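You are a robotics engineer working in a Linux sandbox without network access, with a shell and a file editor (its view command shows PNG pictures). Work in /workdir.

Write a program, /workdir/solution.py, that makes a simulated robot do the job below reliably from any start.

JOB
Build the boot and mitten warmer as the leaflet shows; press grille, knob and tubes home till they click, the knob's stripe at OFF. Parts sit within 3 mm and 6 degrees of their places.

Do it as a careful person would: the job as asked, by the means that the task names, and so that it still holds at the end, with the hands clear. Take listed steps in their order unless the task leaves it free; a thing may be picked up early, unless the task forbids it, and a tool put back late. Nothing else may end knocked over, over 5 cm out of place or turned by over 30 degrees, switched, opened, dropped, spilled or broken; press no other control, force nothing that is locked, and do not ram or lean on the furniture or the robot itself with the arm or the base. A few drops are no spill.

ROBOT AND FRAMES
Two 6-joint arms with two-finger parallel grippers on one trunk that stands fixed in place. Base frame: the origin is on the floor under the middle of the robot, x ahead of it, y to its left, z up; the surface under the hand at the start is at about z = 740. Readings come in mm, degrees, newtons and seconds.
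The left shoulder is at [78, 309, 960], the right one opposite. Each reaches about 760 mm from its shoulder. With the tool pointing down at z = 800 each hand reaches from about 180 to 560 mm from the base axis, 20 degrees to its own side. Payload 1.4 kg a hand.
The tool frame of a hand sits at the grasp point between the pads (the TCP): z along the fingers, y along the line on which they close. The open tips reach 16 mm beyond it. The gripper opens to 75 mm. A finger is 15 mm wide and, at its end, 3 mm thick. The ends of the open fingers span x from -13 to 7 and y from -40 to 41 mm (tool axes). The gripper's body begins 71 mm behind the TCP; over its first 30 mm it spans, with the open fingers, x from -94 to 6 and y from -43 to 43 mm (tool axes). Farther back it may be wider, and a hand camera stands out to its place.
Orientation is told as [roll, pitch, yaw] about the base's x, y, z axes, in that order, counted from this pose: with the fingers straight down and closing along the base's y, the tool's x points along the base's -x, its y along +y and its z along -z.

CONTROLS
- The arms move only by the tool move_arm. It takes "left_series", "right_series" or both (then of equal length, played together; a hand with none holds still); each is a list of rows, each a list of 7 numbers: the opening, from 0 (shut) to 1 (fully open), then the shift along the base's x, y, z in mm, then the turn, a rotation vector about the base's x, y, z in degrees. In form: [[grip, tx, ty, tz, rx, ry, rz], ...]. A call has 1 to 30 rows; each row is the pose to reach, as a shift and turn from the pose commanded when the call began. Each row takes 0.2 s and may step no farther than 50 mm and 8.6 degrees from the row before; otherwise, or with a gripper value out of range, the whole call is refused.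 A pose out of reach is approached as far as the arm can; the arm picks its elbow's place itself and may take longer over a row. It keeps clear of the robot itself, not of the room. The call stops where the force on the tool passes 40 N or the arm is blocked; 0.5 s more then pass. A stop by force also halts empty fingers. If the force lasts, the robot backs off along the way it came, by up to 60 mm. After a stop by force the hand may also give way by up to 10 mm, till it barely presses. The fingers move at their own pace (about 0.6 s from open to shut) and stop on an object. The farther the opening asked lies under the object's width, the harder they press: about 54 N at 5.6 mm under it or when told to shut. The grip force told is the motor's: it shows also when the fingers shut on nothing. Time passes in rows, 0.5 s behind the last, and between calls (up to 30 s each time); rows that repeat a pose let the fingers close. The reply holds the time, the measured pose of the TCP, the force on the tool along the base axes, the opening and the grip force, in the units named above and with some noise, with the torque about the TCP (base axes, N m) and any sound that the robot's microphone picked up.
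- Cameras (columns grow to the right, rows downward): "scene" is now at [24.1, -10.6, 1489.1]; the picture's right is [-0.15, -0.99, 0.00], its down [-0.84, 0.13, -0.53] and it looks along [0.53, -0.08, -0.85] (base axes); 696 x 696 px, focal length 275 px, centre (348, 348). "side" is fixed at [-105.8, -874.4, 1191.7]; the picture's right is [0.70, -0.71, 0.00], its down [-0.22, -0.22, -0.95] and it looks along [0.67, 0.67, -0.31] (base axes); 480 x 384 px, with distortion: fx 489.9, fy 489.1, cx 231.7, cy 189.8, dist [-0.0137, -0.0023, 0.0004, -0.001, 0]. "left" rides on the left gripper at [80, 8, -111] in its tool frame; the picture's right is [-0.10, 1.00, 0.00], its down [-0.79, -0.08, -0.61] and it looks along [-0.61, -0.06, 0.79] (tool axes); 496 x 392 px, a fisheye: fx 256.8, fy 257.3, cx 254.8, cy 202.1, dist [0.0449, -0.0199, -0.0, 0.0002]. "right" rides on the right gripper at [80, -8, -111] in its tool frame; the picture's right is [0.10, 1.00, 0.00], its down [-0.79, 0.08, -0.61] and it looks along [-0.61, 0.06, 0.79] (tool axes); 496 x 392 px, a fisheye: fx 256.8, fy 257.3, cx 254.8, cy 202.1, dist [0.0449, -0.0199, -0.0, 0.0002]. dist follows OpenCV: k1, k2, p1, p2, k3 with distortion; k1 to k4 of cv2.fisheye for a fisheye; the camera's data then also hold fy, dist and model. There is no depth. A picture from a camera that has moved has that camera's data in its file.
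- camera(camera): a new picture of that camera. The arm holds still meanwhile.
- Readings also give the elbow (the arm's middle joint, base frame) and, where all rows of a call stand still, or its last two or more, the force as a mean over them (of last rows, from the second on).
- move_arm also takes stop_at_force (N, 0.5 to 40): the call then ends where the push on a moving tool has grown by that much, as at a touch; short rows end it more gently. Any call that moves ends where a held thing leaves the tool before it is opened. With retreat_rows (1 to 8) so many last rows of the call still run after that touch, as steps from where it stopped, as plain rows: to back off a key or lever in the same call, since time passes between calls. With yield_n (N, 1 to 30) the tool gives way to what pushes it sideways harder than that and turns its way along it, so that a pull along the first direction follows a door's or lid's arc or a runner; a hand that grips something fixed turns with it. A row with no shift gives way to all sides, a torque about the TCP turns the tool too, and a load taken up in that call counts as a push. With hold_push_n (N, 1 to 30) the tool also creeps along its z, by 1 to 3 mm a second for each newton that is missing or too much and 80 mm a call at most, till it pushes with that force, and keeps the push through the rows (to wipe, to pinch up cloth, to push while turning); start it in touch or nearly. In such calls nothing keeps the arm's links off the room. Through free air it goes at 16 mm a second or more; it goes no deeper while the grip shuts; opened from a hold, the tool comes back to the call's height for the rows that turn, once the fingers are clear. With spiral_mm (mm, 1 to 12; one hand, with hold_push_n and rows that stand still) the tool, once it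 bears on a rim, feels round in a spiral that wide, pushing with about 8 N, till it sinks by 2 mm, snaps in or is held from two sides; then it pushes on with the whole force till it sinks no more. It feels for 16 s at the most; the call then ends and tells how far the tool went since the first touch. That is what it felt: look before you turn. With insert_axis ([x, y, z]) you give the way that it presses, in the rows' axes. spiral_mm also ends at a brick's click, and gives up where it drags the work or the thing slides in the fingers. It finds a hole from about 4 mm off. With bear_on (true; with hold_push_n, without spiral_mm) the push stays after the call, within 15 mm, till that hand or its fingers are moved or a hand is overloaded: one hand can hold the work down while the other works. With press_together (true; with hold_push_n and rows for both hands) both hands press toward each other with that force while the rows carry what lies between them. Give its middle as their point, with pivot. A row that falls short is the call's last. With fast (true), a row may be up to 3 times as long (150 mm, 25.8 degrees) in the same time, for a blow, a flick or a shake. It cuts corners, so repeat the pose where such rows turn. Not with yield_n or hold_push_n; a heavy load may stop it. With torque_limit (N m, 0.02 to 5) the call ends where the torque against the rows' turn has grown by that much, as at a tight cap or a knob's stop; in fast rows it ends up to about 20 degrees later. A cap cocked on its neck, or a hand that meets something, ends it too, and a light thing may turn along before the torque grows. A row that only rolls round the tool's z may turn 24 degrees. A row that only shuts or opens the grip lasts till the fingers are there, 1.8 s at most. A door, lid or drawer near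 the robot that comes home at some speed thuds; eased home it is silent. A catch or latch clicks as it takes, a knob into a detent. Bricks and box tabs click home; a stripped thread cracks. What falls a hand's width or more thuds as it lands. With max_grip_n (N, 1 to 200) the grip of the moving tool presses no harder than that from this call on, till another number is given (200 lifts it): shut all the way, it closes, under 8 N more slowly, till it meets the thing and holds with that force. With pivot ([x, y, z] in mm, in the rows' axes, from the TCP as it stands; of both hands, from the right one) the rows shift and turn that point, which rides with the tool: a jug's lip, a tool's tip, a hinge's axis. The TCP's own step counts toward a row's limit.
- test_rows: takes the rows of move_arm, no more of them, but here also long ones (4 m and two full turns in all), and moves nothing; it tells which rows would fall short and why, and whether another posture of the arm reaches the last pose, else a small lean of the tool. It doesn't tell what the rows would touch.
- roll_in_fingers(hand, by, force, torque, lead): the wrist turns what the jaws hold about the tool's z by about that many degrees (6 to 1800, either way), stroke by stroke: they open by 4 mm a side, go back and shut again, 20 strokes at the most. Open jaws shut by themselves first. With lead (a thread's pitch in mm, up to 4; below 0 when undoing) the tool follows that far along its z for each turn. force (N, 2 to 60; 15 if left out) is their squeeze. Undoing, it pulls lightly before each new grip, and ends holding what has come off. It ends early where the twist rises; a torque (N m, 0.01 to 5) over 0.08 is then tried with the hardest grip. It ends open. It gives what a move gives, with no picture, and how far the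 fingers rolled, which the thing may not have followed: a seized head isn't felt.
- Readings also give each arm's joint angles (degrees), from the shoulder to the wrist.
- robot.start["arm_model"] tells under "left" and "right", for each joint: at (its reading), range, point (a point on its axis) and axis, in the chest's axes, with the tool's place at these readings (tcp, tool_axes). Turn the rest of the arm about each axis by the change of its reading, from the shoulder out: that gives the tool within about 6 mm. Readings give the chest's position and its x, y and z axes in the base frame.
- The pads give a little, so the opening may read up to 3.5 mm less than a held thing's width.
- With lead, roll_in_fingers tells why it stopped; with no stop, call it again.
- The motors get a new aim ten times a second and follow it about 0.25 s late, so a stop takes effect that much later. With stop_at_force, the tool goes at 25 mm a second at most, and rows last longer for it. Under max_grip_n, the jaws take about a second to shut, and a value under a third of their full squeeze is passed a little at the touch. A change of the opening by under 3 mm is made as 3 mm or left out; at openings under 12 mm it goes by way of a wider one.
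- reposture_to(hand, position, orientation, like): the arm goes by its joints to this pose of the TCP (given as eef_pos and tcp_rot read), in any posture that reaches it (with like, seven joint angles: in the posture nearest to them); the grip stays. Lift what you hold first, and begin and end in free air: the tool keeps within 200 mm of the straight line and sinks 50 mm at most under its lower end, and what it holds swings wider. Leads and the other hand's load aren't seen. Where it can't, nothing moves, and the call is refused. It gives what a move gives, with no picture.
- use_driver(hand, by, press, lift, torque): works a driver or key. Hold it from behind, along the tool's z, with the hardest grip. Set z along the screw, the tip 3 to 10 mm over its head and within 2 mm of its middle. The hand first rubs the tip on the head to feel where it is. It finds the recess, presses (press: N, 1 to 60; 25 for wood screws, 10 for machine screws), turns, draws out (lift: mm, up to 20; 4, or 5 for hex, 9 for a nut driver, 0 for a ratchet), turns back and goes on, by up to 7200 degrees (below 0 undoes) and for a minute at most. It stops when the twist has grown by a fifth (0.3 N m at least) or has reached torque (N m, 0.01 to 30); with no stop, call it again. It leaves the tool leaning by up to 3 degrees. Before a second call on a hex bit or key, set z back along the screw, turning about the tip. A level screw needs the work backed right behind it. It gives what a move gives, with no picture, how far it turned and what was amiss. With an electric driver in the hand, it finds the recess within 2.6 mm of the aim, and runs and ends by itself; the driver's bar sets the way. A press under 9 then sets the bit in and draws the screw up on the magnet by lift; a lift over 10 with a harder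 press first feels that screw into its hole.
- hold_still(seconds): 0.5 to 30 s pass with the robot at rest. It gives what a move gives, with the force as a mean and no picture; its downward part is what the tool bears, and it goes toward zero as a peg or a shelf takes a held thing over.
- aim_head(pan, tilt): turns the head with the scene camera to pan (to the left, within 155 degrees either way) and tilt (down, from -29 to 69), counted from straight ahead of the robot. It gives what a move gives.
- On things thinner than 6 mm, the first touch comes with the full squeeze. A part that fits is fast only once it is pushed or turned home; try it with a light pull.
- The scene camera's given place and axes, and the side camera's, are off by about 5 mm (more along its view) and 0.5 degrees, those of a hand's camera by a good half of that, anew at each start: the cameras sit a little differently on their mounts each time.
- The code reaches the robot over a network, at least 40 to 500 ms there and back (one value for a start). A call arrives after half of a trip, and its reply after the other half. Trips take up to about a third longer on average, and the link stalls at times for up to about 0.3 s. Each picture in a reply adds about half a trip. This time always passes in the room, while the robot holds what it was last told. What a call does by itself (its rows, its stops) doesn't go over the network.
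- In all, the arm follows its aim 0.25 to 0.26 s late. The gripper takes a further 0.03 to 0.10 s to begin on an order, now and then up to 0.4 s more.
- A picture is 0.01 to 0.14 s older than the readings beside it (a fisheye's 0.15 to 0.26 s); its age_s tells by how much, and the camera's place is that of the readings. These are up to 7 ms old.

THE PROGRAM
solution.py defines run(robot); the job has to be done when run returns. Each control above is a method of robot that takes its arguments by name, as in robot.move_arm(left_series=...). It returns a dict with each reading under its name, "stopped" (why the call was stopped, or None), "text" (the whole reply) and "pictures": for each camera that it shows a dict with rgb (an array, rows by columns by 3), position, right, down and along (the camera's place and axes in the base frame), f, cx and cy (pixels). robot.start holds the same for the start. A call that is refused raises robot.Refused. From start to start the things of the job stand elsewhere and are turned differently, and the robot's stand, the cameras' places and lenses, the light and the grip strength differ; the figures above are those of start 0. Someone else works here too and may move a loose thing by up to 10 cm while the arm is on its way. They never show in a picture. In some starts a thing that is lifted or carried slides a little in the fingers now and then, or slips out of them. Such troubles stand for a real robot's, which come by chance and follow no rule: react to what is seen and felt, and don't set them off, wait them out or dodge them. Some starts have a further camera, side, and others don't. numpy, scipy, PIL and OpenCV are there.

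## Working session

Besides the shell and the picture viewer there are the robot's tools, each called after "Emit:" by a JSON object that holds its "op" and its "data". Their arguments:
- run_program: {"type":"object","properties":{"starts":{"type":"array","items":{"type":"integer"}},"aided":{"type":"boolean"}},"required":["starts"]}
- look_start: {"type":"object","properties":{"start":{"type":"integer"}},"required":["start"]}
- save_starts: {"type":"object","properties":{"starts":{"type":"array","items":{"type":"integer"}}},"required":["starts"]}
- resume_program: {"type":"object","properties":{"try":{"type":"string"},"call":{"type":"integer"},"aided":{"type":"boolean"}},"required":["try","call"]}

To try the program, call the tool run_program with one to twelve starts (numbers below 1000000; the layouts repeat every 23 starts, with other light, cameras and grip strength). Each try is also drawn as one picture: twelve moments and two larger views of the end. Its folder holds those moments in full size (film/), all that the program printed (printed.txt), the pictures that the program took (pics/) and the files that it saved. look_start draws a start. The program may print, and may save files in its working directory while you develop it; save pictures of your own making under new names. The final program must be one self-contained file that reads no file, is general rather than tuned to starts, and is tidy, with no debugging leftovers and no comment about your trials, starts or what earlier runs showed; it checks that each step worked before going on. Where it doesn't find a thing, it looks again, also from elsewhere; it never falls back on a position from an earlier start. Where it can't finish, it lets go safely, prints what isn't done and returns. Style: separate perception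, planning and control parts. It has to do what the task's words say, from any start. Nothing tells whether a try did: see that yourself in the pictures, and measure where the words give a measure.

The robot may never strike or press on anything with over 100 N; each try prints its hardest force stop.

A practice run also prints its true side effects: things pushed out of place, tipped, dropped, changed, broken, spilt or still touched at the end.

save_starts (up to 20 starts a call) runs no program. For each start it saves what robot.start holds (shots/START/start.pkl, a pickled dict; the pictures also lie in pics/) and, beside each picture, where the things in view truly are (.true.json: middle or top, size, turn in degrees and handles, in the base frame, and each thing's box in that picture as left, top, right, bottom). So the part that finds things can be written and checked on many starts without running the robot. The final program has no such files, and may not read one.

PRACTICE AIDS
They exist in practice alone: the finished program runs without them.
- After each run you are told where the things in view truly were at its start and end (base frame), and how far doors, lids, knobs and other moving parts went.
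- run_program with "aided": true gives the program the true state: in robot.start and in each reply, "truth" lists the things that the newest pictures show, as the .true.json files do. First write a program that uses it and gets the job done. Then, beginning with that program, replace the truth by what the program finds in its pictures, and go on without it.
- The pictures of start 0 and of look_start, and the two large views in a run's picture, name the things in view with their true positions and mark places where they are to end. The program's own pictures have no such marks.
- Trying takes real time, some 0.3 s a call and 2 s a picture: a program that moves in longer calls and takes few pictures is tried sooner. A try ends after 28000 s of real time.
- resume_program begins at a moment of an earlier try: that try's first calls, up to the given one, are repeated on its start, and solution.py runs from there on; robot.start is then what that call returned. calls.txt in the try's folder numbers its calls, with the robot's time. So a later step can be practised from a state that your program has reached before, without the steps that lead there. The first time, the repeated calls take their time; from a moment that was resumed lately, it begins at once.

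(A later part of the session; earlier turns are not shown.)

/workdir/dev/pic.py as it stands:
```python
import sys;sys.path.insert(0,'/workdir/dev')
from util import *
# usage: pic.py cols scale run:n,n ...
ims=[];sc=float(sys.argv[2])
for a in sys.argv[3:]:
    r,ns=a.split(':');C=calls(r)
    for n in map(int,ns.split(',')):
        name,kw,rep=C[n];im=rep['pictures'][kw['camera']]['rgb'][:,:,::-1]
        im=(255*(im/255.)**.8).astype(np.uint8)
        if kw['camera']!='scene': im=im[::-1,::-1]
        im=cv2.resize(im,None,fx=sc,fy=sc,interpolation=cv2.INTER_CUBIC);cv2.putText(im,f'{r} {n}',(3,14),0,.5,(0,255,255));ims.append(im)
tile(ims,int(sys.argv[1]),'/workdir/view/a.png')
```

```bash
cd /workdir && cat src/g_planning.py
```

```text
# ======================================================================================
# Planning: how to take a part, where to put it down, and the way there
# ======================================================================================

PARKED = np.array([-55, 0, 92, 78, 90, 0]) * DEG
ARM_ROOM = 25.0         # kept around an arm on its way
LOOK_RISE = 30.0        # how far over a part the hand stops to look at it
SEAT_RISE = 12.0        # how far over the rim of its seat a part stops to be looked at


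def rising(tool):
    """The way up from a grasp that leads along the pads."""
    closing = tool[..., :3, 1]
    return unit(UP - closing * closing[..., 2:])


def risen(tool, by):
    return shift(by * rising(tool)) @ tool


def hand_gaps(side, tools, openings, solids, growth=0.03):
    """Clearances of the hand, whose parts count as larger the farther back they are."""
    centres, radii = hand_balls(side, openings)
    radii = radii + np.clip(-growth * centres[..., 2], 0, 3)
    return clearance(apply(tools, centres), radii, solids, 20.0)


class Grasps:
    """The ways in which the hand fits on a kind of part: tool poses in the part's frame.

    Makeshift grasps, with the fingertips or askew, only serve to move it to a better place.
    """

    def __init__(self, kind, makeshift):
        if kind in TUBES:
            rows = [grid(np.arange(-90, 91, 6), kind.holds, 0, 0, 0)]
            more = grid(np.r_[-90:-41:12, 42:91:12], kind.holds[::2], 0, [0, -18, 18, -36, 36], [3, 6])
        else:
            spins = np.arange(0, 360, 7.5) if kind is KNOB else 0
            tilts = np.arange(-40, 61, 5) if kind is KNOB else np.r_[-40:40:5, 40:91:2.5]
            rows = [grid(tilts, kind.holds, spins, 0, 0)]
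            more = grid(tilts[tilts > 30], kind.holds[-2:], spins, 0, 5)
        tilt, hold, spin, skew, short = np.concatenate(rows + [more] * makeshift, 1)
        poses = (shift(0, 0, hold) @ turn(0, skew * DEG) @ tool_pose(spin * DEG, tilt * DEG)
                 @ shift(0, 0, -PINCH[2] - short))
        openings = (kind.width + 26 * np.abs(np.sin(skew * DEG))) / np.cos(skew * DEG) + 12 - short / 2
        gaps = np.min([hand_gaps(side, poses, openings, kind.solids(np.eye(4)), 0)
                       for side in MIRROR], 0)
        costs = (4 / (gaps.clip(0) + 1) + (0.02 if kind in TUBES else 0.08) * (hold - hold.min())
                 + (short > 0) * (5 + short / 2 + np.abs(skew) / 6))
        flips = turn(0, [0, np.pi] if kind in TUBES else [0])
        self.kind, self.poses = kind, (flips[:, None] @ poses[gaps > 2]).reshape(-1, 4, 4)
        self.openings, self.costs, self.sure = (np.tile(values[gaps > 2], len(flips))
                                                for values in (openings, costs, short == 0))


@dataclass(eq=False)
class Stop:
    """A pose at which a part rests, and what it costs to have a hand on it there."""
    pose: np.ndarray
    seat: Seat = None
    costs: np.ndarray = None        # by hand and grasp
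    frames: np.ndarray = None       # the best of the poses that look the same, by hand and grasp
    checked: bool = False           # against the things around it


@dataclass
class Move:
    """One hand takes a part, seen as lying at `start`, to `goal`."""
    part: Thing
    cost: float
    side: str
    grasp: np.ndarray               # the tool's pose in the part's frame
    opening: float                  # the least with which the fingers pass the part
    sure: bool
    start: np.ndarray
    goal: np.ndarray
    seat: Seat


class GraspPlanner:
    RELAY_COST = 2.5
    HIGH_COST = 14.0

    def __init__(self, world, calibration):
        self.world, self.calibration = world, calibration
        self.grasps = cache(Grasps)
        self.failures = []          # tool poses at which something went wrong

    @staticmethod
    def alike(kind):
        """The turns of a part that leave it looking the same."""
        return turn(2, np.arange(0, 1 if kind is KNOB else 360, 7.5) * DEG)

    # ---- one hand on one part ----

    def obstacles(self, part):
        return [TABLE] + self.world.solids([part])

    def rate(self, side, tools, openings, sure, seat, solids):
        """The cost of having the hand at each of some poses on a part; inf where it cannot.

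        With a makeshift grasp the hand may roll farther, and may brush against things.
        With no solids given, only the table is minded, and that roughly.
        """
        costs = np.full(len(tools), np.inf)
        rise = seat.depth + SEAT_RISE if seat else LOOK_RISE
        lean, roll = (np.pi - lean_of(tools)) / DEG, np.abs(tools[:, 2, 1])
        k = np.flatnonzero((lean < 78) & (roll < np.where(sure, 0.52, 0.75)))
        k = k[joint_margin(solve_joints(side, tools[k])) > -8]
        q = self.calibration.joints(side, tools[k])
        margin = np.minimum(joint_margin(q),
                            joint_margin(self.calibration.joints(side, risen(tools[k], rise))))
        k, q, margin = k[margin > 1], q[margin > 1], margin[margin > 1]
        openings, slack = (np.broadcast_to(values, len(tools))[k]
                           for values in (openings, np.where(sure, 0, 3)))
        lowest = apply(tools[k], [(7, 0, 16), (-7, 0, 16), (95, 0, -112)])[..., 2].min(1)
        gaps = np.minimum(lowest - TABLE_HEIGHT - (openings / 2 + 3) * roll[k], 20)
        if solids and len(k):
            gaps = clearance(*self.calibration.link_balls(side, q), solids + TRUNK) - 10
            for height in (seat.recess if seat else 0, rise):
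                free = gaps + slack > 1.5
                gaps[free] = np.minimum(gaps[free], hand_gaps(
                    side, risen(tools[k[free]], height), openings[free], solids))
        leaning = ((lean[k] - 10) / 45) ** 2 * (1.0 if seat else 0.3)
        if seat:
            leaning += ((lean[k] - 54).clip(0) / 8) ** 2
        tightness = np.where(gaps > 1.5, 10 / gaps.clip(1), 10 - 2 * gaps)
        costs[k] = np.where(gaps + slack > 1.5, tightness + 4 / margin + leaning + 4 * roll[k] ** 2,
                            np.inf)
        for failure in self.failures if len(k) else ():
            apart = difference(failure, tools[k]) / np.repeat([25, 15 * DEG], 3)
            costs[k] += 4 * np.exp(-0.5 * (apart ** 2).sum(1))
        return costs

    def assess(self, grasps, stop, solids):
        frames = stop.pose @ self.alike(grasps.kind)
        tools = (frames[:, None] @ grasps.poses).reshape(-1, 4, 4)
        openings, sure = np.tile(grasps.openings, len(frames)), np.tile(grasps.sure, len(frames))
        costs = np.array([self.rate(side, tools, openings, sure, stop.seat, solids)
                          for side in MIRROR])
        if solids and not stop.seat:
            k = np.flatnonzero(np.isfinite(costs).any(0))
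            eyes = origin(risen(tools[k], LOOK_RISE) @ nominal_camera("left"))
            costs[:, k] += 3 * np.any([solid.hides(origin(stop.pose), eyes, 0) for solid in solids], 0)
        costs = costs.reshape(2, len(frames), -1)
        stop.costs, stop.frames = costs.min(1) + grasps.costs / 2, frames[costs.argmin(1)]
        stop.checked = solids is not None
        if stop.seat:
            stop.costs[:, ~grasps.sure] = np.inf
        return stop

    def widest_opening(self, side, part, tool, least):
        """An opening that leaves the fingers more room around a part, if its neighbours allow."""
        openings = np.minimum(least + np.array([0, 3, 6, 9]), FULL_OPENING)
        gaps = hand_gaps(side, tool, openings, self.obstacles(part))
        return openings[gaps >= min(gaps[0] - 0.5, 4)].max()

    def place_for(self, side, part, grasp, stops):
        """The best pose for a part, held as it is, at one of some stops; or None."""
        solids, best = self.obstacles(part), (np.inf, None)
        for stop in stops:
            frames = stop.pose @ self.alike(part.shape)
            costs = self.rate(side, frames @ grasp, part.shape.width + 9, False, stop.seat, solids)
            best = min(best, (costs.min(), frames[costs.argmin()]), key=lambda option: option[0])
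        return best[1]

    # ---- sequences of moves ----

    def relay_stops(self, part):
        """Free places on the table where a part can be put down and taken anew."""
        kind = part.shape
        lying = kind in TUBES or lean_of(part.pose) > 40 * DEG
        reach = kind.length / 2 if lying else kind.radius
        spots = self.world.spots(np.array([[280, -500], [640, 500]]), 20, reach + 45)
        spots[:, 2] = TABLE_HEIGHT + 8
        x, y = spots[:, :2].T
        room = clearance(spots[:, None], reach, self.world.solids([part]), 70.0)
        chosen = []
        for k in np.argsort(-room + 0.05 * np.hypot(x - 400, y)):
            if room[k] > 18 and all(np.linalg.norm(spots[k] - spots[j]) > 95 for j in chosen):
                chosen.append(k)
        stances = []
        if kind not in TUBES:
            stances += list(kind.standing() @ turn(2, np.arange(0, 360 if kind is KNOB else 1, 45) * DEG))
        if lying and kind.length > 2 * kind.radius:
            stances += list(kind.lying(np.arange(0, 360, 30) * DEG))
        return [Stop(shift(x[k], y[k], 0) @ stance) for k in chosen[:14] for stance in stances]

    def seat_stops(self, grasps, seats, solids):
        """Stops at some seats; one that would hamper the filling of another costs more."""
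        def ease(stop):
            return np.sort(stop.costs.min(0)[grasps.sure].clip(0, 20))[:grasps.sure.sum() // 2].mean()

        stops = [self.assess(grasps, Stop(self.world.goal(seat), seat), solids) for seat in seats]
        harms = [sum(ease(self.assess(grasps, Stop(other.pose, other.seat),
                                      solids + grasps.kind.solids(stop.pose))) - ease(other)
                     for other in stops if other is not stop) for stop in stops]
        for stop, harm in zip(stops, harms):
            stop.costs += 1.5 * (harm - min(harms))
        return stops

    def cheapest_chain(self, first, relays, ends):
        """The cheapest list of stops from the first to an end, over two relays at most."""
        def step(a, b):
            return (a.costs + b.costs).min()

        chains = [(0.0, [first])]
        best = (np.inf, None)
        for _ in range(3):
            for (cost, chain), end in itertools.product(chains, ends):
                best = min(best, (cost + step(chain[-1], end), chain + [end]), key=lambda c: c[0])
            chains = [min(((cost + step(chain[-1], relay) + self.RELAY_COST, chain + [relay])
                           for cost, chain in chains), key=lambda c: c[0], default=(np.inf, None))
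                      for relay in relays]
            chains = sorted((c for c in chains if c[0] < best[0]), key=lambda c: c[0])[:40]
        return best

    def chain_move(self, part, seats, grasps):
        """The first move of the best way into one of some seats, or, with none, to a free place."""
        solids = self.obstacles(part)
        first = self.assess(grasps, Stop(part.pose), solids)
        if not np.isfinite(first.costs).any():
            return None
        ends = self.seat_stops(grasps, seats, solids)
        cost, chain = self.cheapest_chain(first, [], ends)
        least = first.costs.min() + min((end.costs.min() for end in ends), default=0)
        if cost > least + self.RELAY_COST + 3:
            relays = [self.assess(grasps, stop, None) for stop in self.relay_stops(part)
                      if np.linalg.norm(origin(stop.pose) - origin(part.pose)) > (0 if seats else 100)]
            while True:
                cost, chain = self.cheapest_chain(first, *((relays, ends) if seats else ([], relays)))
                unchecked = [stop for stop in chain or () if not stop.checked]
                if not unchecked:
                    break
                self.assess(grasps, unchecked[0], solids)
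        return chain and self.move_between(part, cost, grasps, first, chain[1])

    @staticmethod
    def move_between(part, cost, grasps, first, second):
        hand, k = np.unravel_index((first.costs + second.costs).argmin(), first.costs.shape)
        return Move(part, cost, list(MIRROR)[hand], grasps.poses[k], grasps.openings[k],
                    grasps.sure[k], first.frames[hand, k], second.frames[hand, k], second.seat)

    def next_move(self, parts, seats):
        """The best first move that gets one of some parts nearer to a seat; None if there is none."""
        moves = []
        for makeshift in (False, True):
            if all(move.cost > self.HIGH_COST for move in moves):
                moves += filter(None, (self.chain_move(part, seats, self.grasps(part.shape, makeshift))
                                       for part in parts))
        return min(moves, key=lambda move: move.cost, default=None)

    def clearing_move(self, part):
        """A move that takes the nearest loose neighbour, if it can be had, away from a part."""
        centres, radii = part.shape.balls()

        def gap(other):
            return clearance(apply(part.pose, centres), radii, other.shape.solids(other.pose), 99.0)

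        others = [other for other in self.world.loose() if other is not part and other.pose is not None]
        moves = (self.next_move([other], []) for other in sorted(others, key=gap) if gap(other) < 70)
        return next(filter(None, moves), None)

    def pressing_move(self, part):
        """A grasp on a part that is in its seat; None if there is none."""
        grasps = self.grasps(part.shape, False)
        stop = self.assess(grasps, Stop(self.world.goal(part.seat), part.seat), self.obstacles(part))
        cost = stop.costs.min()
        return self.move_between(part, cost, grasps, stop, stop) if np.isfinite(cost) else None


class PathPlanner:
    def __init__(self, world, calibration):
        self.world, self.calibration = world, calibration
        self.random = np.random.default_rng(0)

    # ---- ways through the air ----

    def arm_gaps(self, side, q, opening, load):
        """Clearances of a whole arm in several postures; the load is a part and its grasp."""
        centres, radii = hand_balls(side, opening)
        solids = [TABLE] + TRUNK + self.world.solids([load[0]] if load else [])
        if load:
            inner, sizes = load[0].shape.balls()
            centres, radii = np.r_[centres, apply(inverse(load[1]), inner)], np.r_[radii, sizes]
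        hand = apply(self.calibration.tool(side, q), centres)
        return np.minimum(clearance(hand, radii, solids, 70.0),
                          clearance(*self.calibration.link_balls(side, q), solids, 70.0))

    @staticmethod
    def travel_of(q0, q1):
        """Roughly how far, in mm, the hand gets between postures."""
        return np.linalg.norm((q1 - q0) * [550, 450, 400, 280, 220, 130], axis=-1)

    def postures_along(self, q0, q1):
        return np.linspace(q0, q1, int(self.travel_of(q0, q1) / 10) + 2)

    def escape(self, side, q, opening, load):
        """Postures along the straight way that best takes the hand from a tight place."""
        tool = self.calibration.tool(side, q)
        back = -tool[:3, 2]
        ways = unit([rising(tool), rising(tool) + back, back, back * [1, 1, 0.2], UP])
        lengths = np.arange(0, 121, 8)
        postures = self.calibration.joints(side, shift(ways[:, None] * lengths[:, None]) @ tool)
        gaps, margins = self.arm_gaps(side, postures, opening, load), joint_margin(postures)
        fine = (margins > min(margins[0, 0] - 0.1, 1)) & (gaps > np.maximum.accumulate(gaps, 1) - 1.5)
        merits = np.where(np.logical_and.accumulate(fine, 1),
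                          np.minimum(gaps, ARM_ROOM) - 0.05 * lengths, -np.inf)
        way, last = np.unravel_index(merits.argmax(), merits.shape)
        return [q] + list(postures[way, 1:last + 1])

    def route(self, side, start, goal, opening, load=None):
        """Postures along a free way between two, and the clearance at each; or None."""
        out, back = (self.escape(side, q, opening, load) for q in (start, goal))
        ends = np.array([out[-1], back[-1]])
        end_gaps = self.arm_gaps(side, ends, opening, load)

        def is_free(room, q0, q1):
            q = self.postures_along(q0, q1)
            needed = (end_gaps - 1.5 + 0.12 * self.travel_of(q[:, None], ends)).min(1)
            return (self.arm_gaps(side, q, opening, load) > np.minimum(needed, room)).all()

        for room in ARM_ROOM / np.array([1, 2, 4]):
            corners = list(ends) if is_free(room, *ends) else self.explore(*ends, partial(is_free, room))
            if corners:
                corners = out[:-1] + corners + back[-2::-1]
                q = np.concatenate([self.postures_along(a, b) for a, b in zip(corners, corners[1:])])
                return q, self.arm_gaps(side, q, opening, load)
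        return None

    def explore(self, start, goal, is_free):
        """Grows random trees from both postures until they meet; returns the way's corners."""
        trees = [[[start]], [[goal]]]
        for attempt in range(300):
            mine, other = trees[attempt % 2], trees[1 - attempt % 2]
            aim = mine[0][0] + self.random.uniform(0, 0.6) * (other[0][0] - mine[0][0])
            aim = aim + self.random.normal([0, -22, 3, 10, 0, 0], [15, 15, 18, 18, 15, 20]) * DEG
            aim = np.clip(aim, JOINT_LOW + 5 * DEG, JOINT_HIGH - 5 * DEG)
            branch = min(mine, key=lambda way: self.travel_of(way[-1], aim))
            share = min(1, self.random.uniform(40, 250) / self.travel_of(branch[-1], aim))
            new = branch[-1] + share * (aim - branch[-1])
            if is_free(branch[-1], new):
                mine.append(branch + [new])
                meeting = min(other, key=lambda way: self.travel_of(way[-1], new))
                if is_free(new, meeting[-1]):
                    way = mine[-1] + meeting[::-1]
                    return self.shortened(way[::-1] if attempt % 2 else way, is_free)
        return None

    @staticmethod
    def shortened(way, is_free):
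        corners, k = [way[0]], 0
        while k < len(way) - 1:
            k = next(j for j in range(len(way) - 1, k, -1) if j == k + 1 or is_free(way[k], way[j]))
            corners.append(way[k])
        return corners

    # ---- places to look from ----

    def viewpoints(self, side, target, distances, room, off_axis=14):
        """Free postures from which the hand's camera has a point in the open half of its view."""
        heading, tilt, roll, distance = grid(np.arange(-140, 141, 20), np.arange(-38, 63, 11),
                                             [-25, 0, 25], distances)
        sight = nominal_camera(side) @ turn(0, off_axis * DEG) @ shift(0, 0, distance)
        tools = turn(2, heading * DEG) @ turn(0, roll * DEG) @ tool_pose(0, tilt * DEG)
        tools = shift(target - origin(tools @ sight)) @ tools
        q = self.calibration.joints(side, tools)
        q = q[joint_margin(q) > 5]
        return q[self.arm_gaps(side, q, FULL_OPENING, None) > room] if len(q) else q

    def viewpoint(self, side, thing, near, unlike=()):
        """A posture, near a given one, with a clear and steep view of a thing; or None.

        It keeps away from the postures in `unlike`, and the hand stays over all loose parts.
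        """
        target = origin(thing.pose)
        q = self.viewpoints(side, target, (220, 260, 310), 45)
        q = q[origin(self.calibration.tool(side, q))[:, 2] > TABLE_HEIGHT + 110] if len(q) else q
        if not len(q):
            return None
        eyes = origin(self.calibration.hand_camera(side, q, 0))
        costs = (0.5 * self.travel_of(q, near) + 400 * (1 - unit(eyes - target)[:, 2])
                 + np.linalg.norm(eyes - target, axis=1))
        for other in unlike:
            costs += 400 * np.exp(-(self.travel_of(q, other) / 150) ** 2)
        points = np.concatenate([solid.corners()[::3] for solid in thing.shape.solids(thing.pose)])
        solids = self.world.solids([thing])
        best = np.argsort(costs)[:40]
        hidden = [np.any([solid.hides(eye, points, -1) for solid in solids], 0).mean()
                  for eye in eyes[best]]
        return q[best[(costs[best] + 500 * np.array(hidden)).argmin()]]

    def side_view(self, side, tube, near, unlike):
        """A posture with a close view of both ends of a tube from the side; or None."""
        target = origin(tube.pose)
        q = np.concatenate([self.viewpoints(side, target, (135, 150, 165, 180, 200, 230), 16, angle)
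                            for angle in (14, 27)])
        if not len(q):
            return None
        cameras = self.calibration.hand_camera(side, q, 0)
        way = origin(cameras) - target
        ends = apply(inverse(cameras) @ tube.pose, np.outer([-1, 1], UP) * (tube.shape.length / 2 + 6))
        off_middle = np.abs(np.arctan2(ends[..., 1], ends[..., 2]) / DEG + 20.5).max(1)
        costs = (np.linalg.norm(way, axis=1) + 100 * (1 - unit(way)[:, 2])
                 + 100 * np.abs(unit(way) @ tube.pose[:3, 2]) + 0.05 * self.travel_of(q, near)
                 + 40 * (off_middle - 18).clip(0))
        for other in unlike:
            costs += 100 * np.exp(-(self.travel_of(q, other) / 100) ** 2)
        return q[costs.argmin()]
```

```bash
cd /workdir && cat src/h_control.py dev/harness.py dev/full.py; grep -n "^\[ *\(8[0-9]\|9[0-9]\|10[0-9]\|11[0-9]\) " runs/020_start16/log.txt | cut -c1-220
```

```text
# ======================================================================================
# Control of one arm
# ======================================================================================

class Blocked(Exception):
    """An arm could not make a move."""


class Arm:
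    """Moves one hand.  Poses are true ones, except for `command`, which is as the motors see it."""

    ROWS_A_CALL = 30
    DITHER = np.array([1, 1, -1, 1, 1, 1]) * 0.5 * DEG      # shakes the joints free of friction

    def __init__(self, robot, side, calibration):
        self.robot, self.side, self.calibration = robot, side, calibration
        self.q, self.play, self.bias = None, np.zeros(6), np.zeros(6)
        self.sounds = ""
        self.read(robot.start)
        self.command = self.q.copy()
        self.opening = self.width

    def read(self, reply):
        pose = shift(reply[self.side + "_eef_pos"])
        pose[:3, :3] = Rotation.from_euler("xyz", reply[self.side + "_tcp_rot"], True).as_matrix()
        q = solve_joints(self.side, pose @ POINTING_DOWN)
        if self.q is not None:
            self.play = np.clip(self.play + (q - self.q) / (0.15 * DEG), -1, 1)
        self.q, self.width = q, reply[self.side + "_width"]
        self.sounds += " " + (reply.get("heard") or "")

    def listen(self):
        """The sounds since the last time."""
        sounds, self.sounds = self.sounds, ""
        return sounds

    def tool(self):
        return self.calibration.tool(self.side, self.q - FLEX * (self.command - self.q), self.play)

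    def joints_for(self, pose):
        return self.calibration.joints(self.side, pose, self.play)

    def send(self, postures, opening=None):
        """Commands some postures, one a row."""
        postures = np.clip(postures, JOINT_LOW - [0, 0, 0.05, 0, 0, 0], JOINT_HIGH)
        self.opening = self.opening if opening is None else opening
        rows, last = [], self.command
        for q in postures:
            step = difference(forward(self.side, last), forward(self.side, q))
            count = int(max(np.linalg.norm(step[:3]) / 46, np.linalg.norm(step[3:]) / (8 * DEG))) + 1
            rows += list(np.linspace(last, q, count + 1)[1:])
            last = q
        for k in range(0, len(rows), self.ROWS_A_CALL):
            q = np.array(rows[k:k + self.ROWS_A_CALL])
            steps = difference(forward(self.side, self.command), forward(self.side, q))
            grip = np.full(len(q), np.clip(self.opening / FULL_OPENING, 0, 1))
            series = np.c_[grip, steps[:, :3], steps[:, 3:] / DEG].tolist()
            reply = self.robot.move_arm(**{self.side + "_series": series})
            self.command = q[-1]
            self.read(reply)
            if reply["stopped"]:
                self.resync()
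                raise Blocked(reply["stopped"])

    def resync(self):
        """Makes the robot's commanded pose, which a stop leaves unknown, the present one."""
        self.command, self.bias = self.q, np.zeros(6)
        pose = forward(self.side, self.q)
        turns = Rotation.from_matrix((pose @ inverse(POINTING_DOWN))[:3, :3]).as_euler("xyz", True)
        with suppress(self.robot.Refused):
            self.read(self.robot.reposture_to(hand=self.side, position=origin(pose).tolist(),
                                              orientation=turns.tolist(),
                                              like=np.insert(self.q / DEG, 2, 0).tolist()))

    def set_opening(self, opening):
        self.send([self.command], opening)

    def follow(self, postures, gaps, opening=None):
        """Goes along a planned way, the slower the nearer it comes to things."""
        tools = forward(self.side, postures)
        steps = difference(tools[:-1], tools[1:])
        far = np.linalg.norm(steps[:, :3], axis=1)
        turned = np.linalg.norm(steps[:, 3:], axis=1)
        pace = np.clip(0.9 * np.minimum(gaps[:-1], gaps[1:]), 12, 44)
        time = np.r_[0, np.cumsum(np.maximum(far / pace, turned / (pace / 44 * 7.8 * DEG)) + 1e-6)]
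        moments = np.linspace(0, time[-1], int(time[-1]) + 2)[1:]
        self.bias = np.zeros(6)
        self.send(np.stack([np.interp(moments, time, joint) for joint in postures.T], -1), opening)
        if np.abs(difference(tools[-1], forward(self.side, self.q))[:3]).max() > 25:
            self.resync()
            raise Blocked("the arm fell short of its way")

    def pushing(self, force, point):
        """By how much the command must lead the joints for a point of the tool to exert a force."""
        point = apply(self.tool(), [point])[0]
        return joint_torques(self.side, self.q, force, point) * (1 + FLEX) / STIFFNESS

    def steer(self, stages, point=PINCH, dither=1.0, circling=0.0):
        """Goes straight through stages: a pose, a downward force at a point, a number of rows.

        With `circling`, a level force of that size goes round and round meanwhile.
        """
        pose, postures = self.tool(), []
        lead = self.command - self.joints_for(pose)
        for next_pose, force, rows in stages:
            shares = np.arange(1, rows + 1) / rows
            next_lead = self.pushing(-force * UP, point) + self.bias
            postures += list(self.joints_for(between(pose, next_pose, shares))
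                             + lead + shares[:, None] * (next_lead - lead))
            pose, lead = next_pose, next_lead
        row = np.arange(len(postures))
        fading = np.clip(row[::-1] / 3, 0, 1)[:, None]
        sideways = np.array([self.pushing(np.eye(3)[k], point) for k in (0, 1)])
        round_about = np.c_[np.cos(row * np.pi / 3), np.sin(row * np.pi / 3)] @ sideways
        shaking = (-1.0) ** row[:, None] * self.DITHER
        self.send(postures + fading * (dither * shaking + circling * round_about))

    def hover(self, pose, rows=3):
        """Goes to a pose in free air, and learns by how much the joints fall short there."""
        self.steer([(pose, 0, rows), (pose, 0, 5)])
        self.bias = self.bias + 0.6 * np.clip(self.joints_for(pose) - self.q, -DEG, DEG)

    def relax(self):
        """Takes all force off whatever the hand holds or touches."""
        self.steer([(self.tool(), 0, 5)], dither=0.6)

    def rise(self, by, along=None):
        """Goes up as far as the joints allow, by default along the pads."""
        tool = self.tool()
        heights = np.linspace(by, 0, 11)
        poses = shift(heights[:, None] * (rising(tool) if along is None else along)) @ tool
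        margins = joint_margin(self.joints_for(poses))
        k = np.argmax(margins >= min(margins[-1], 0))
        self.steer([(poses[k], 0, int(heights[k] / 8) + 1)], dither=0)


class Insertion:
    """Feels a held part into its seat.  Offsets are those of its foot from the seat's mouth.

    A seat on a tube is treated more gently, since a small sideways push unlatches the tube.
    """

    HOVER = 7.0
    PRESSES = (21.0, 27.0)          # N

    def __init__(self, arm, grasp, goal, seat):
        to_foot = shift(0, 0, -seat.kind.length / 2)
        self.arm, self.depth = arm, seat.depth
        self.at_mouth = shift(0, 0, seat.depth) @ goal @ grasp
        self.foot = origin(inverse(grasp) @ to_foot)
        self.mouth = apply(self.at_mouth, [self.foot])[0]
        self.tolerance = min(0.45 * seat.depth, 8)
        self.dip, self.touch = (5.0, 0.8) if seat.on else (1.0, 3.0)            # mm, N
        self.circles = (0.8, 1.2) if seat.on else (1.1, 1.6, 2.2)               # N

    def tool_at(self, aside, height):
        return shift(*aside[:2], height) @ self.at_mouth

    def offset(self):
        return apply(self.arm.tool(), [self.foot])[0] - self.mouth

    def steer(self, aside, stages, **options):
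        stages = [(self.tool_at(aside, height), force, rows) for height, force, rows in stages]
        self.arm.steer(stages, self.foot, **options)
        return self.offset()[2]

    def is_in(self):
        return self.offset()[2] < self.tolerance - self.depth

    def seek(self, aside):
        """Sets the part down and rubs it round until it drops in; tells whether it did."""
        self.arm.hover(self.tool_at(aside, self.HOVER))
        rim = 0.0
        height = self.steer(aside, [(-self.dip, 0, 6), (-self.dip, self.touch, 5)])
        for force in (*self.circles, None):
            if height < rim - 2.5:
                height = rim = self.sink()
            if self.is_in() or force is None or np.linalg.norm(self.offset()[:2] - aside[:2]) > 7:
                break
            rim = height if abs(height - rim) > 2.5 else rim
            height = self.steer(aside, [(rim - self.dip, self.touch, 14)], dither=0, circling=force)
        return self.is_in()

    def sink(self):
        """Lowers a part that seems to have entered to the bottom of its seat."""
        aside = self.offset()
        rows = int(np.clip((self.depth + aside[2]) / 2, 1, 8))
        return self.steer(aside, [(-self.depth, 0, rows), (-self.depth, self.touch + 1, 7)])

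    def withdraw(self):
        here = self.offset()
        self.steer(here, [(here[2], 0, 3), (max(here[2], 0) + SEAT_RISE, 0, 4)], dither=0.5)

    def press(self):
        """Presses the part home; tells whether it clicked."""
        here = self.offset()
        self.arm.listen()
        for force in self.PRESSES:
            with suppress(Blocked):
                self.steer(here, [(here[2], force, 8), (here[2], force, 4)], dither=0.6)
            if "snap" in self.arm.sounds:
                break
        self.steer(here, [(here[2], 0, 7)], dither=0.6)
        return "snap" in self.arm.sounds and "pop" not in self.arm.listen()

    def resists_pull(self):
        here = self.offset()
        lifted = self.steer(here, [(here[2], -4, 3), (here[2], -4, 5)]) - here[2]
        self.steer(here, [(here[2], 0, 4), (here[2], self.touch, 3), (here[2], 0, 3)])
        return lifted < 2.5


# ---------------- development harness ----------------
import pickle,time,sys,traceback,os,io
np.set_printoptions(precision=1,suppress=True,linewidth=220)
RESUME=None;STOP_AFTER=None;OVERLAYS=True
class Spy:
    def __init__(s,robot):
        s.robot=robot;s.start=robot.start;s.Refused=robot.Refused;s.n=0;s.f=open('calls.pkl','wb');pickle.dump(('start',{},robot.start),s.f);s.clock=robot.start['clock'];s.truth={};s.t0=time.time();s.rows=0;s.pics=0
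        s.note(robot.start)
    def note(s,r):
        if r.get('truth'): s.seen=r['truth'] if isinstance(r['truth'],list) else r['truth'].get('things',[])
        else: s.seen=[]
        for t in s.seen:
            if t['name']=='blower base': s.truth['base']=t
    def __getattr__(s,name):
        def call(**kw):
            if name=='camera': flush()
            try: r=getattr(s.robot,name)(**kw)
            except s.Refused as e:
                s.n+=1;pickle.dump((name,kw,str(e)),s.f);log('REFUSED',name,e);raise
            s.n+=1;pickle.dump((name,kw,r),s.f);s.f.flush()
            if 'clock' in r: s.clock=r['clock']
            if name=='camera': s.note(r);s.pics+=1;s.picn=s.n
            if r.get('stopped') or r.get('heard'): log('TEXT',name,r.get('stopped'),r.get('heard'))
            return r
        return call
SPY=None;B=None;DEPTH=[0]
LOGF=open('log.txt','w');_print=print
def log(*a): _print(f"[{SPY.n:3d} {SPY.clock:5.0f}]"+' '*DEPTH[0],*a,flush=True,file=LOGF)
def print(*a,**k): log(*a);_print(f"[{SPY.n} {SPY.clock:.0f}s]",*a,flush=True)
FITS=[]
def note_fit(view,shape,start,f):
    FITS.append((view,shape,start,f,view.pose.copy()))
def _wrap_fit(name,single):
    inner=globals()[name]
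    def w(views,shape,start,*a,**k):
        FD[0]+=1
        try: f=inner(views,shape,start,*a,**k)
        finally: FD[0]-=1
        if FD[0]==0: note_fit(views if single else views[-1],shape,start,f)
        return f
    globals()[name]=w
FD=[0]
for _n,_s in (('fit_pose',0),('fit_widely',0),('fit_near_or_far',1)): _wrap_fit(_n,_s)
def nm(shape): return getattr(shape,'name',None) or {id(BASE):'base',id(LEAFLET):'leaflet',id(TUBE_BOARD):'board',id(NOZZLE_RACK):'rack'}.get(id(shape),'fingers')
def flush():
    if FITS and OVERLAYS:
        v=FITS[-1][0]
        im=cv2.resize((255*(np.clip(v.rgb,0,255)/255.)**.75).astype(np.uint8)[:,:,::-1],None,fx=2,fy=2,interpolation=cv2.INTER_CUBIC);keep=v.pose
        for vv,shape,st,f,pose in FITS:
            if vv is not v: continue
            v.pose=pose
            for T,col in ((st,(0,0,255)),(f.pose,(0,255,0))):
                for u in v.pixels(shape.contours(T,v.eye)[0]):
                    if abs(u).max()<3000: cv2.circle(im,tuple(int(x) for x in np.round((u+.5)*2-.5)),0,col,-1)
        v.pose=keep
        cv2.imwrite(f'v{SPY.picn:03d}.jpg',im if v.fisheye is None else im[::-1,::-1],[1,88])
    FITS.clear()
def fits(shape):
    l=[(st,f) for v,s,st,f,p in FITS if s is shape]
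    if not l: return ''
    st,f=l[-1];d=difference(st,f.pose)
    return f"sup {f.support:.2f} vis {f.visible:.2f} moved {np.linalg.norm(d[:3]):.1f}mm {np.linalg.norm(d[3:])/DEG:.1f}d"
def show(T): return 'None' if T is None else f"{origin(T)} lean {lean_of(T)/DEG:.0f}"
TN={'impeller':'fan impeller','grille':'fan grille','knob':'timer knob','cartridge':'charcoal cartridge','short tube':'short air tube','long tube':'long air tube','mitten nozzle':'mitten nozzle','boot nozzle':'boot nozzle'}
def vs_truth(shape,pose):
    tb=SPY.truth.get('base');c=[t for t in SPY.seen if t['name']==TN.get(getattr(shape,'name',''))]
    if not tb or not c or pose is None or B.world.base.pose is None: return ''
    T=shift(*tb['centre'][:2],795)@turn(2,tb['yaw']*DEG);dyaw=wrap(heading_of(T)-heading_of(B.world.base.pose))
    P=T@inverse(B.world.base.pose)@pose
    t=min(c,key=lambda t:np.linalg.norm(origin(P)-t['centre']))
    out=f"ERR {origin(P)-t['centre']} tilt est {min(lean_of(P),np.pi-lean_of(P))/DEG:.0f} true {t['tilt']}"
    if shape is KNOB: out+=f" yaw err {wrap(heading_of(P)-(t['yaw']+90)*DEG)/DEG:.1f}"
    return out
def trace(cls,name,before=None,after=None):
    inner=getattr(cls,name)
    def w(self,*a,**k):
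        t=time.process_time()
        if before: log(name,before(self,*a,**k));DEPTH[0]+=1
        try: r=inner(self,*a,**k)
        finally:
            if before: DEPTH[0]-=1
        if after:
            x=after(self,r,*a,**k);t=time.process_time()-t
            if x is not None: log(name+':',x,f'cpu {t:.0f}s' if t>3 else '')
        return r
    setattr(cls,name,w)
def smove(m):
    if m is None: return 'None'
    a,b=m.start@m.grasp,m.goal@m.grasp
    return f"{m.part.shape.name} {m.side} cost {m.cost:.1f} sure {m.sure} from {origin(m.start).round()} lean {180-lean_of(a)/DEG:.0f} roll {np.degrees(np.arcsin(a[2,1])):.0f} to {m.seat.spot if m.seat else origin(m.goal).round()} lean {180-lean_of(b)/DEG:.0f} hold {origin(m.grasp@shift(PINCH))[2]:.0f} open {m.opening:.0f}"
def sgrasp(g):
    if g is None: return 'None'
    p=inverse(g);return f"at {origin(p)} ax {np.degrees(np.arctan2(p[0,2],-p[2,2])):.1f} {np.degrees(np.arcsin(p[1,2])):.1f}"
trace(Builder,'calibrate',lambda s,arm:arm.side)
trace(Builder,'survey',lambda s,*a,**k:'',lambda s,r,*a,**k:'lost: '+str([nm(t.shape) for t in s.world.parts+s.world.fixtures if t.pose is None]))
trace(Builder,'supply',lambda s,seats:f"======== {seats[0].kind.name} (real {time.time()-SPY.t0:.0f}s, {SPY.pics} pics)")
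trace(Builder,'find_foot',lambda s,*a:'',lambda s,r,arm,t,v:f'odds {t.foot_odds:.1f} axis {t.pose[:3,2].round(1)}')
trace(Thing,'weigh_ends',None,lambda s,r,e:f'{e:.1f}')
for _n in ('press_anew','inspect','clear_hands','put_down','look_among','fit'): trace(Builder,_n,lambda s,*a,**k:'')
trace(Builder,'grip',None,lambda s,r,arm,part,*a:f"width {arm.width} {sgrasp(s.hold.grasp)}")
trace(Builder,'let_go',None,lambda s,r,*a:'')
trace(GraspPlanner,'next_move',None,lambda s,r,*a:smove(r))
trace(GraspPlanner,'pressing_move',None,lambda s,r,*a:smove(r))
trace(PathPlanner,'route',None,lambda s,r,side,*a:'NONE' if r is None else (f"{side} {len(r[0])} min gap {r[1].min():.0f}" if r[1].min()<3 or len(r[0])>100 else None))
SUR=[0]
trace(Calibration,'surprise',None,lambda s,r,*a:SUR.__setitem__(0,r))
trace(Perception,'look',None,lambda s,v,name:f"{name} base {v.shows_base} {fits(BASE)}"+(f" surprise {SUR[0]:.1f}" if v.shows_base else ''))
trace(Perception,'measure',None,lambda s,r,v,t:f"{nm(t.shape)} {r} {fits(t.shape)} {show(t.pose)} {vs_truth(t.shape,t.pose)}")
trace(Perception,'find',None,lambda s,r,v,t,*a:f"{nm(t.shape)} {show(t.pose) if r else False} {vs_truth(t.shape,t.pose)}" if v.fisheye is not None or SPY.pics>1 else None)
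trace(Perception,'measure_held',None,lambda s,r,v,p,tool,g:f"{fits(p.shape)} {sgrasp(r)} {vs_truth(p.shape,tool@inverse(g if r is None else r))}")
trace(Perception,'measure_seated',None,lambda s,r,v,p:f"{nm(p.shape)} {r} {fits(p.shape)} lean {lean_of(p.pose)/DEG:.1f} {vs_truth(p.shape,p.pose)}")
trace(Insertion,'steer',None,lambda s,r,aside,stages,**o:f"aim {np.array(aside[:2],float)} F {stages[-1][1]} h {stages[-1][0]:.1f} circ {o.get('circling',0)} -> {s.offset()} w {s.arm.width}")
trace(Insertion,'seek',None,lambda s,r,*a:r)
trace(Insertion,'press',None,lambda s,r,*a:r)
trace(Insertion,'resists_pull',None,lambda s,r,*a:r)
def named(): return {k:v for k,v in globals().items() if isinstance(v,Shape) or (isinstance(v,type) and v.__module__==Shape.__module__)}
def save(b):
    ids={id(v):k for k,v in named().items()};ids[id(SPY)]='SPY';ids[id(b.grasp_planner.grasps)]='grasps'
    with open(f'state{SPY.n}.pkl','wb') as f:
        p=pickle.Pickler(f);p.persistent_id=lambda o:ids.get(id(o));p.dump(b.__dict__)
def load(b,file):
    objs=dict(named(),SPY=SPY,grasps=b.grasp_planner.grasps)
    class U(pickle.Unpickler):
        def persistent_load(s,k): return objs[k]
    d=U(open(file,'rb')).load()
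    def fill(new,fresh):
        for k,v in fresh.__dict__.items(): new.__dict__.setdefault(k,v)
    for k in ('eyes','grasp_planner','path_planner','world','calibration'): fill(d[k],getattr(b,k))
    for s in MIRROR: fill(d['arms'][s],b.arms[s])
    b.__dict__.update(d)
class Enough(BaseException): pass
_next=Builder.next_task
def next_task(self):
    save(self)
    if STOP_AFTER and STOP_AFTER(self): raise Enough
    return _next(self)
Builder.next_task=next_task
def run(robot):
    global SPY,B
    SPY=Spy(robot);SPY.picn=0;B=Builder(SPY)
    if RESUME:
        load(B,RESUME);SPY.n=int(RESUME.split('state')[-1][:-4])
    try: B.build()
    except Enough: pass
    except Exception: print(traceback.format_exc())
    flush();B.finish();print('UNDONE',B.undone(),f"real {time.time()-SPY.t0:.0f}s cpu {time.process_time():.0f}s pics {SPY.pics}")

76:[ 82   183]   let_go:  
77:[ 82   183] supply ======== knob (real 207s, 26 pics)
78:[ 82   183]  next_move: knob right cost 5.1 sure True from [359. -20. 750.] lean 45 roll 0 to (105.0, -34.0) lean 45 hold 7 open 43 
79:[ 82   183]  route: right 74 min gap -2 
80:[ 84   187]  look: right base False  
81:[ 84   187]  measure: knob True sup 0.99 vis 1.00 moved 1.6mm 0.1d [360.5 -21.4 749.5] lean 0 ERR [ 0.9 -0.9  0.5] tilt est 0 true 0 yaw err 0.6 
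82:[ 84   187]  measure: cartridge True sup 0.92 vis 1.00 moved 3.0mm 0.2d [371.5 -75.4 758.7] lean 0 ERR [ 1.7 -0.9 -1.3] tilt est 0 true 0 
83:[ 84   187]  next_move: knob right cost 5.1 sure True from [361. -21. 750.] lean 45 roll -0 to (105.0, -34.0) lean 45 hold 7 open 43 
84:[ 87   195]  look: right base False  
85:[ 87   195]  measure: knob True sup 0.94 vis 0.44 moved 1.2mm 0.1d [359.9 -22.1 750.2] lean 0 ERR [ 0.2 -1.6  1.2] tilt est 0 true 0 yaw err 1.5 
86:[ 89   200]  grip: width 30.4 at [ 6.4 -0.  13.4] ax -45.1 0.0 
87:[ 91   202]  look: right base False  
88:[ 91   202]  measure_held: sup 0.98 vis 0.69 moved 0.7mm 0.7d at [ 5.8 -0.2 13.2] ax -44.4 0.2 ERR [ 0.3 -0.9  1.4] tilt est 1 true 1 yaw err 1.5 
89:[ 91   202]  fit 
90:[ 94   208]   look: right base True sup 0.88 vis 0.42 moved 2.2mm 0.2d surprise 2.1 
91:[ 94   208]   measure_held: sup 0.75 vis 0.70 moved 0.3mm 0.6d at [ 6.2 -0.2 13.5] ax -45.7 -0.1 ERR [-1.2  0.4  0.2] tilt est 1 true 1 yaw err -87.5 
92:[ 96   216]   steer: aim [0. 0.] F 3.0 h -1.0 circ 0 -> [-78.9 -13.1 -10.8] w 30.4 
93:[ 97   218]   steer: aim [-78.9 -13.1] F 4.0 h -11.0 circ 0 -> [-77.2 -15.7 -11.6] w 30.4 
94:[ 97   218]   seek: True 
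95:[ 98   222]   steer: aim [-77.2 -15.7] F 21.0 h -11.6 circ 0 -> [-78.8 -16.5 -11.6] w 30.4 
96:[ 99   225]   TEXT move_arm stopped in row 12 (right hand): the arm was blocked; the commanded pose is now the measured one None
97:[101   228]   steer: aim [-77.2 -15.7] F 0 h -11.6 circ 0 -> [-78.  -13.7 -11.2] w 30.4 
98:[101   228]   press: False 
99:[104   232]   grip: width 30.4 at [-1.5  0.  26.3] ax -46.4 -0.0 
100:[105   235]   TEXT move_arm stopped in row 12 (right hand): the arm was blocked; the commanded pose is now the measured one None
101:[107   239]   TEXT move_arm stopped in row 10 (right hand): the arm was blocked; the commanded pose is now the measured one None
102:[109   242]   steer: aim [ 0. -0.] F 0 h -11.0 circ 0 -> [  0.9   0.4 -10.3] w 30.4 
103:[109   242]   press: False 
104:[110   244]   steer: aim [0.9 0.4] F -4 h -10.3 circ 0 -> [17.8 12.  23.6] w 30.4 
105:[111   247]   steer: aim [0.9 0.4] F 0 h -10.3 circ 0 -> [ 2.3 -1.2 -7.6] w 30.4 
106:[111   247]   resists_pull: False 
107:[113   250]   let_go:  
108:[114   250]   look: right base True sup 0.82 vis 0.71 moved 1.0mm 0.2d surprise 1.4 
109:[114   250]   measure_seated: knob False sup 0.04 vis 1.00 moved 1.3mm 0.1d lean 0.0 ERR [75.6 14.8  1.5] tilt est 0 true 0 yaw err -87.0 
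110:[116   253]   look: right base True sup 1.00 vis 0.51 moved 1.0mm 0.3d surprise 1.9 
111:[116   253]   measure_seated: knob False sup 0.12 vis 1.00 moved 0.7mm 0.0d lean 0.0 ERR [75.6 14.8  1.5] tilt est 0 true 0 yaw err -87.0 
112:[118   254]   look: right base True sup 0.96 vis 0.41 moved 2.2mm 0.2d surprise 3.6 
113:[118   254]   measure_seated: knob False sup 0.08 vis 1.00 moved 1.8mm 0.2d lean 0.0 ERR [75.6 14.8  1.5] tilt est 0 true 0 yaw err -87.0 
114:[118   254] Setback: the knob is not in its place.
115:[118   254] clear_hands 
116:[118   254] supply ======== knob (real 327s, 33 pics)
117:[118   254]  survey 
```

```bash
cd /workdir && python dev/pic.py 2 1.5 020_start16:91,94 && cat dev/ed.py dev/util.py && cat dev/full.py
```

```text
def sub(f,a,b,n=1):
    f=f if '/' in f else [x for x in __import__('glob').glob('/workdir/src/*.py') if x.split('/')[-1].startswith(f)][0]
    s=open(f).read();assert s.count(a)>=1,(f,a);assert n==0 or s.count(a)==n,(f,a,s.count(a));open(f,'w').write(s.replace(a,b))
def cut(f,a,b,new):
    """replace from the start of a up to (not including) b"""
    f=f if '/' in f else [x for x in __import__('glob').glob('/workdir/src/*.py') if x.split('/')[-1].startswith(f)][0]
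    s=open(f).read();assert s.count(a)==1,(f,a,s.count(a));i=s.index(a);j=s.index(b,i+len(a)) if b else len(s);open(f,'w').write(s[:i]+new+s[j:])
import sys,os,pickle,json,glob,time
sys.path.insert(0,'/workdir/dev')
from core import *
np.set_printoptions(precision=2,suppress=True,linewidth=220)
def truth(i):
    th={}
    for f in glob.glob(f'/workdir/shots/{i}/pics/*.true.json'):
        for t in json.load(open(f))['things']: th[(t['name'],tuple(t['centre']))]=t
    return list(th.values())
def tpose(t):
    T=shift(t['centre'])@turn(2,t['yaw']*DEG)
    return T@turn(0,t["tilt"]*DEG) if t['tilt'] else T
def told(c):
    T=shift(c['position']);T[:3,:3]=Rotation.from_matrix(np.array([c['right'],c['down'],c['along']]).T).as_matrix();return T
def rq(r,side): return np.radians(np.array(r[side+'_joint angles'])[[0,1,3,4,5,6]])
def start(i): return pickle.load(open(f'/workdir/shots/{i}/start.pkl','rb'))
def oldlog(f):
    log=pickle.load(open(f,'rb'));last=None;out=[];prev=None
    for kind,side,p,R,r in log:
        if kind in('move','start'): prev=last;last=r
        else: out.append((side,r['pictures'][side],last,prev))
    return out
def canvas(view,S=2,gamma=.75):
    im=(255*(np.clip(view.rgb,0,255)/255.)**gamma).astype(np.uint8)[:,:,::-1].copy()
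    return cv2.resize(im,None,fx=S,fy=S,interpolation=cv2.INTER_CUBIC)
def dots(im,view,P,col,S=2,r=0):
    for u in view.pixels(P):
        if abs(u).max()<3000: cv2.circle(im,tuple(int(v) for v in np.round((u+.5)*S-.5)),r,col,-1)
def tile(ims,cols,out):
    h=max(i.shape[0] for i in ims);w=max(i.shape[1] for i in ims)
    S=np.zeros((h*((len(ims)+cols-1)//cols),w*cols,3),np.uint8)
    for k,i in enumerate(ims): S[k//cols*h:k//cols*h+i.shape[0],k%cols*w:k%cols*w+i.shape[1]]=i
    cv2.imwrite(out,S)
SH={'fan impeller':IMPELLER,'fan grille':GRILLE,'timer knob':KNOB,'charcoal cartridge':CARTRIDGE,'short air tube':SHORT_TUBE,'long air tube':LONG_TUBE,'mitten nozzle':MITTEN,'boot nozzle':BOOT,'blower base':BASE,'tube board':TUBE_BOARD,'nozzle rack':NOZZLE_RACK}
def tshape(t):
    s=SH[t['name']];T=tpose(t)
    if isinstance(s,Block): T[2,3]=s.top
    return s,T
def calls(run):
    f=open(f'/workdir/runs/{run}/calls.pkl','rb');out=[]
    while True:
        try: out.append(pickle.load(f))
        except EOFError: return out
class Stub:
    def camera(s,camera): return s.reply
def replay(run,until=10**9):
    """yields n, builder, camera name, view for all pictures of a run (base and calibration only)"""
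    C=calls(run);r=Stub();r.start=C[0][2];b=Builder(r)
    for n,(name,kw,rep) in enumerate(C[1:until],1):
        if name=='camera':
            r.reply=rep;v=b.eyes.look(kw['camera']);yield n,b,kw['camera'],v
        else:
            for s in MIRROR:
                if s+'_series' in kw: b.arms[s].read(rep);b.arms[s].command=b.arms[s].q
def crop(v,P,half,S=6):
    u=v.pixels(np.array(P,float));x,y=int(u[0]),int(u[1])
    return lambda im: cv2.copyMakeBorder(im,half*S,half*S,half*S,half*S,0)[y*S:(y+2*half)*S,x*S:(x+2*half)*S][::-1,::-1]
```

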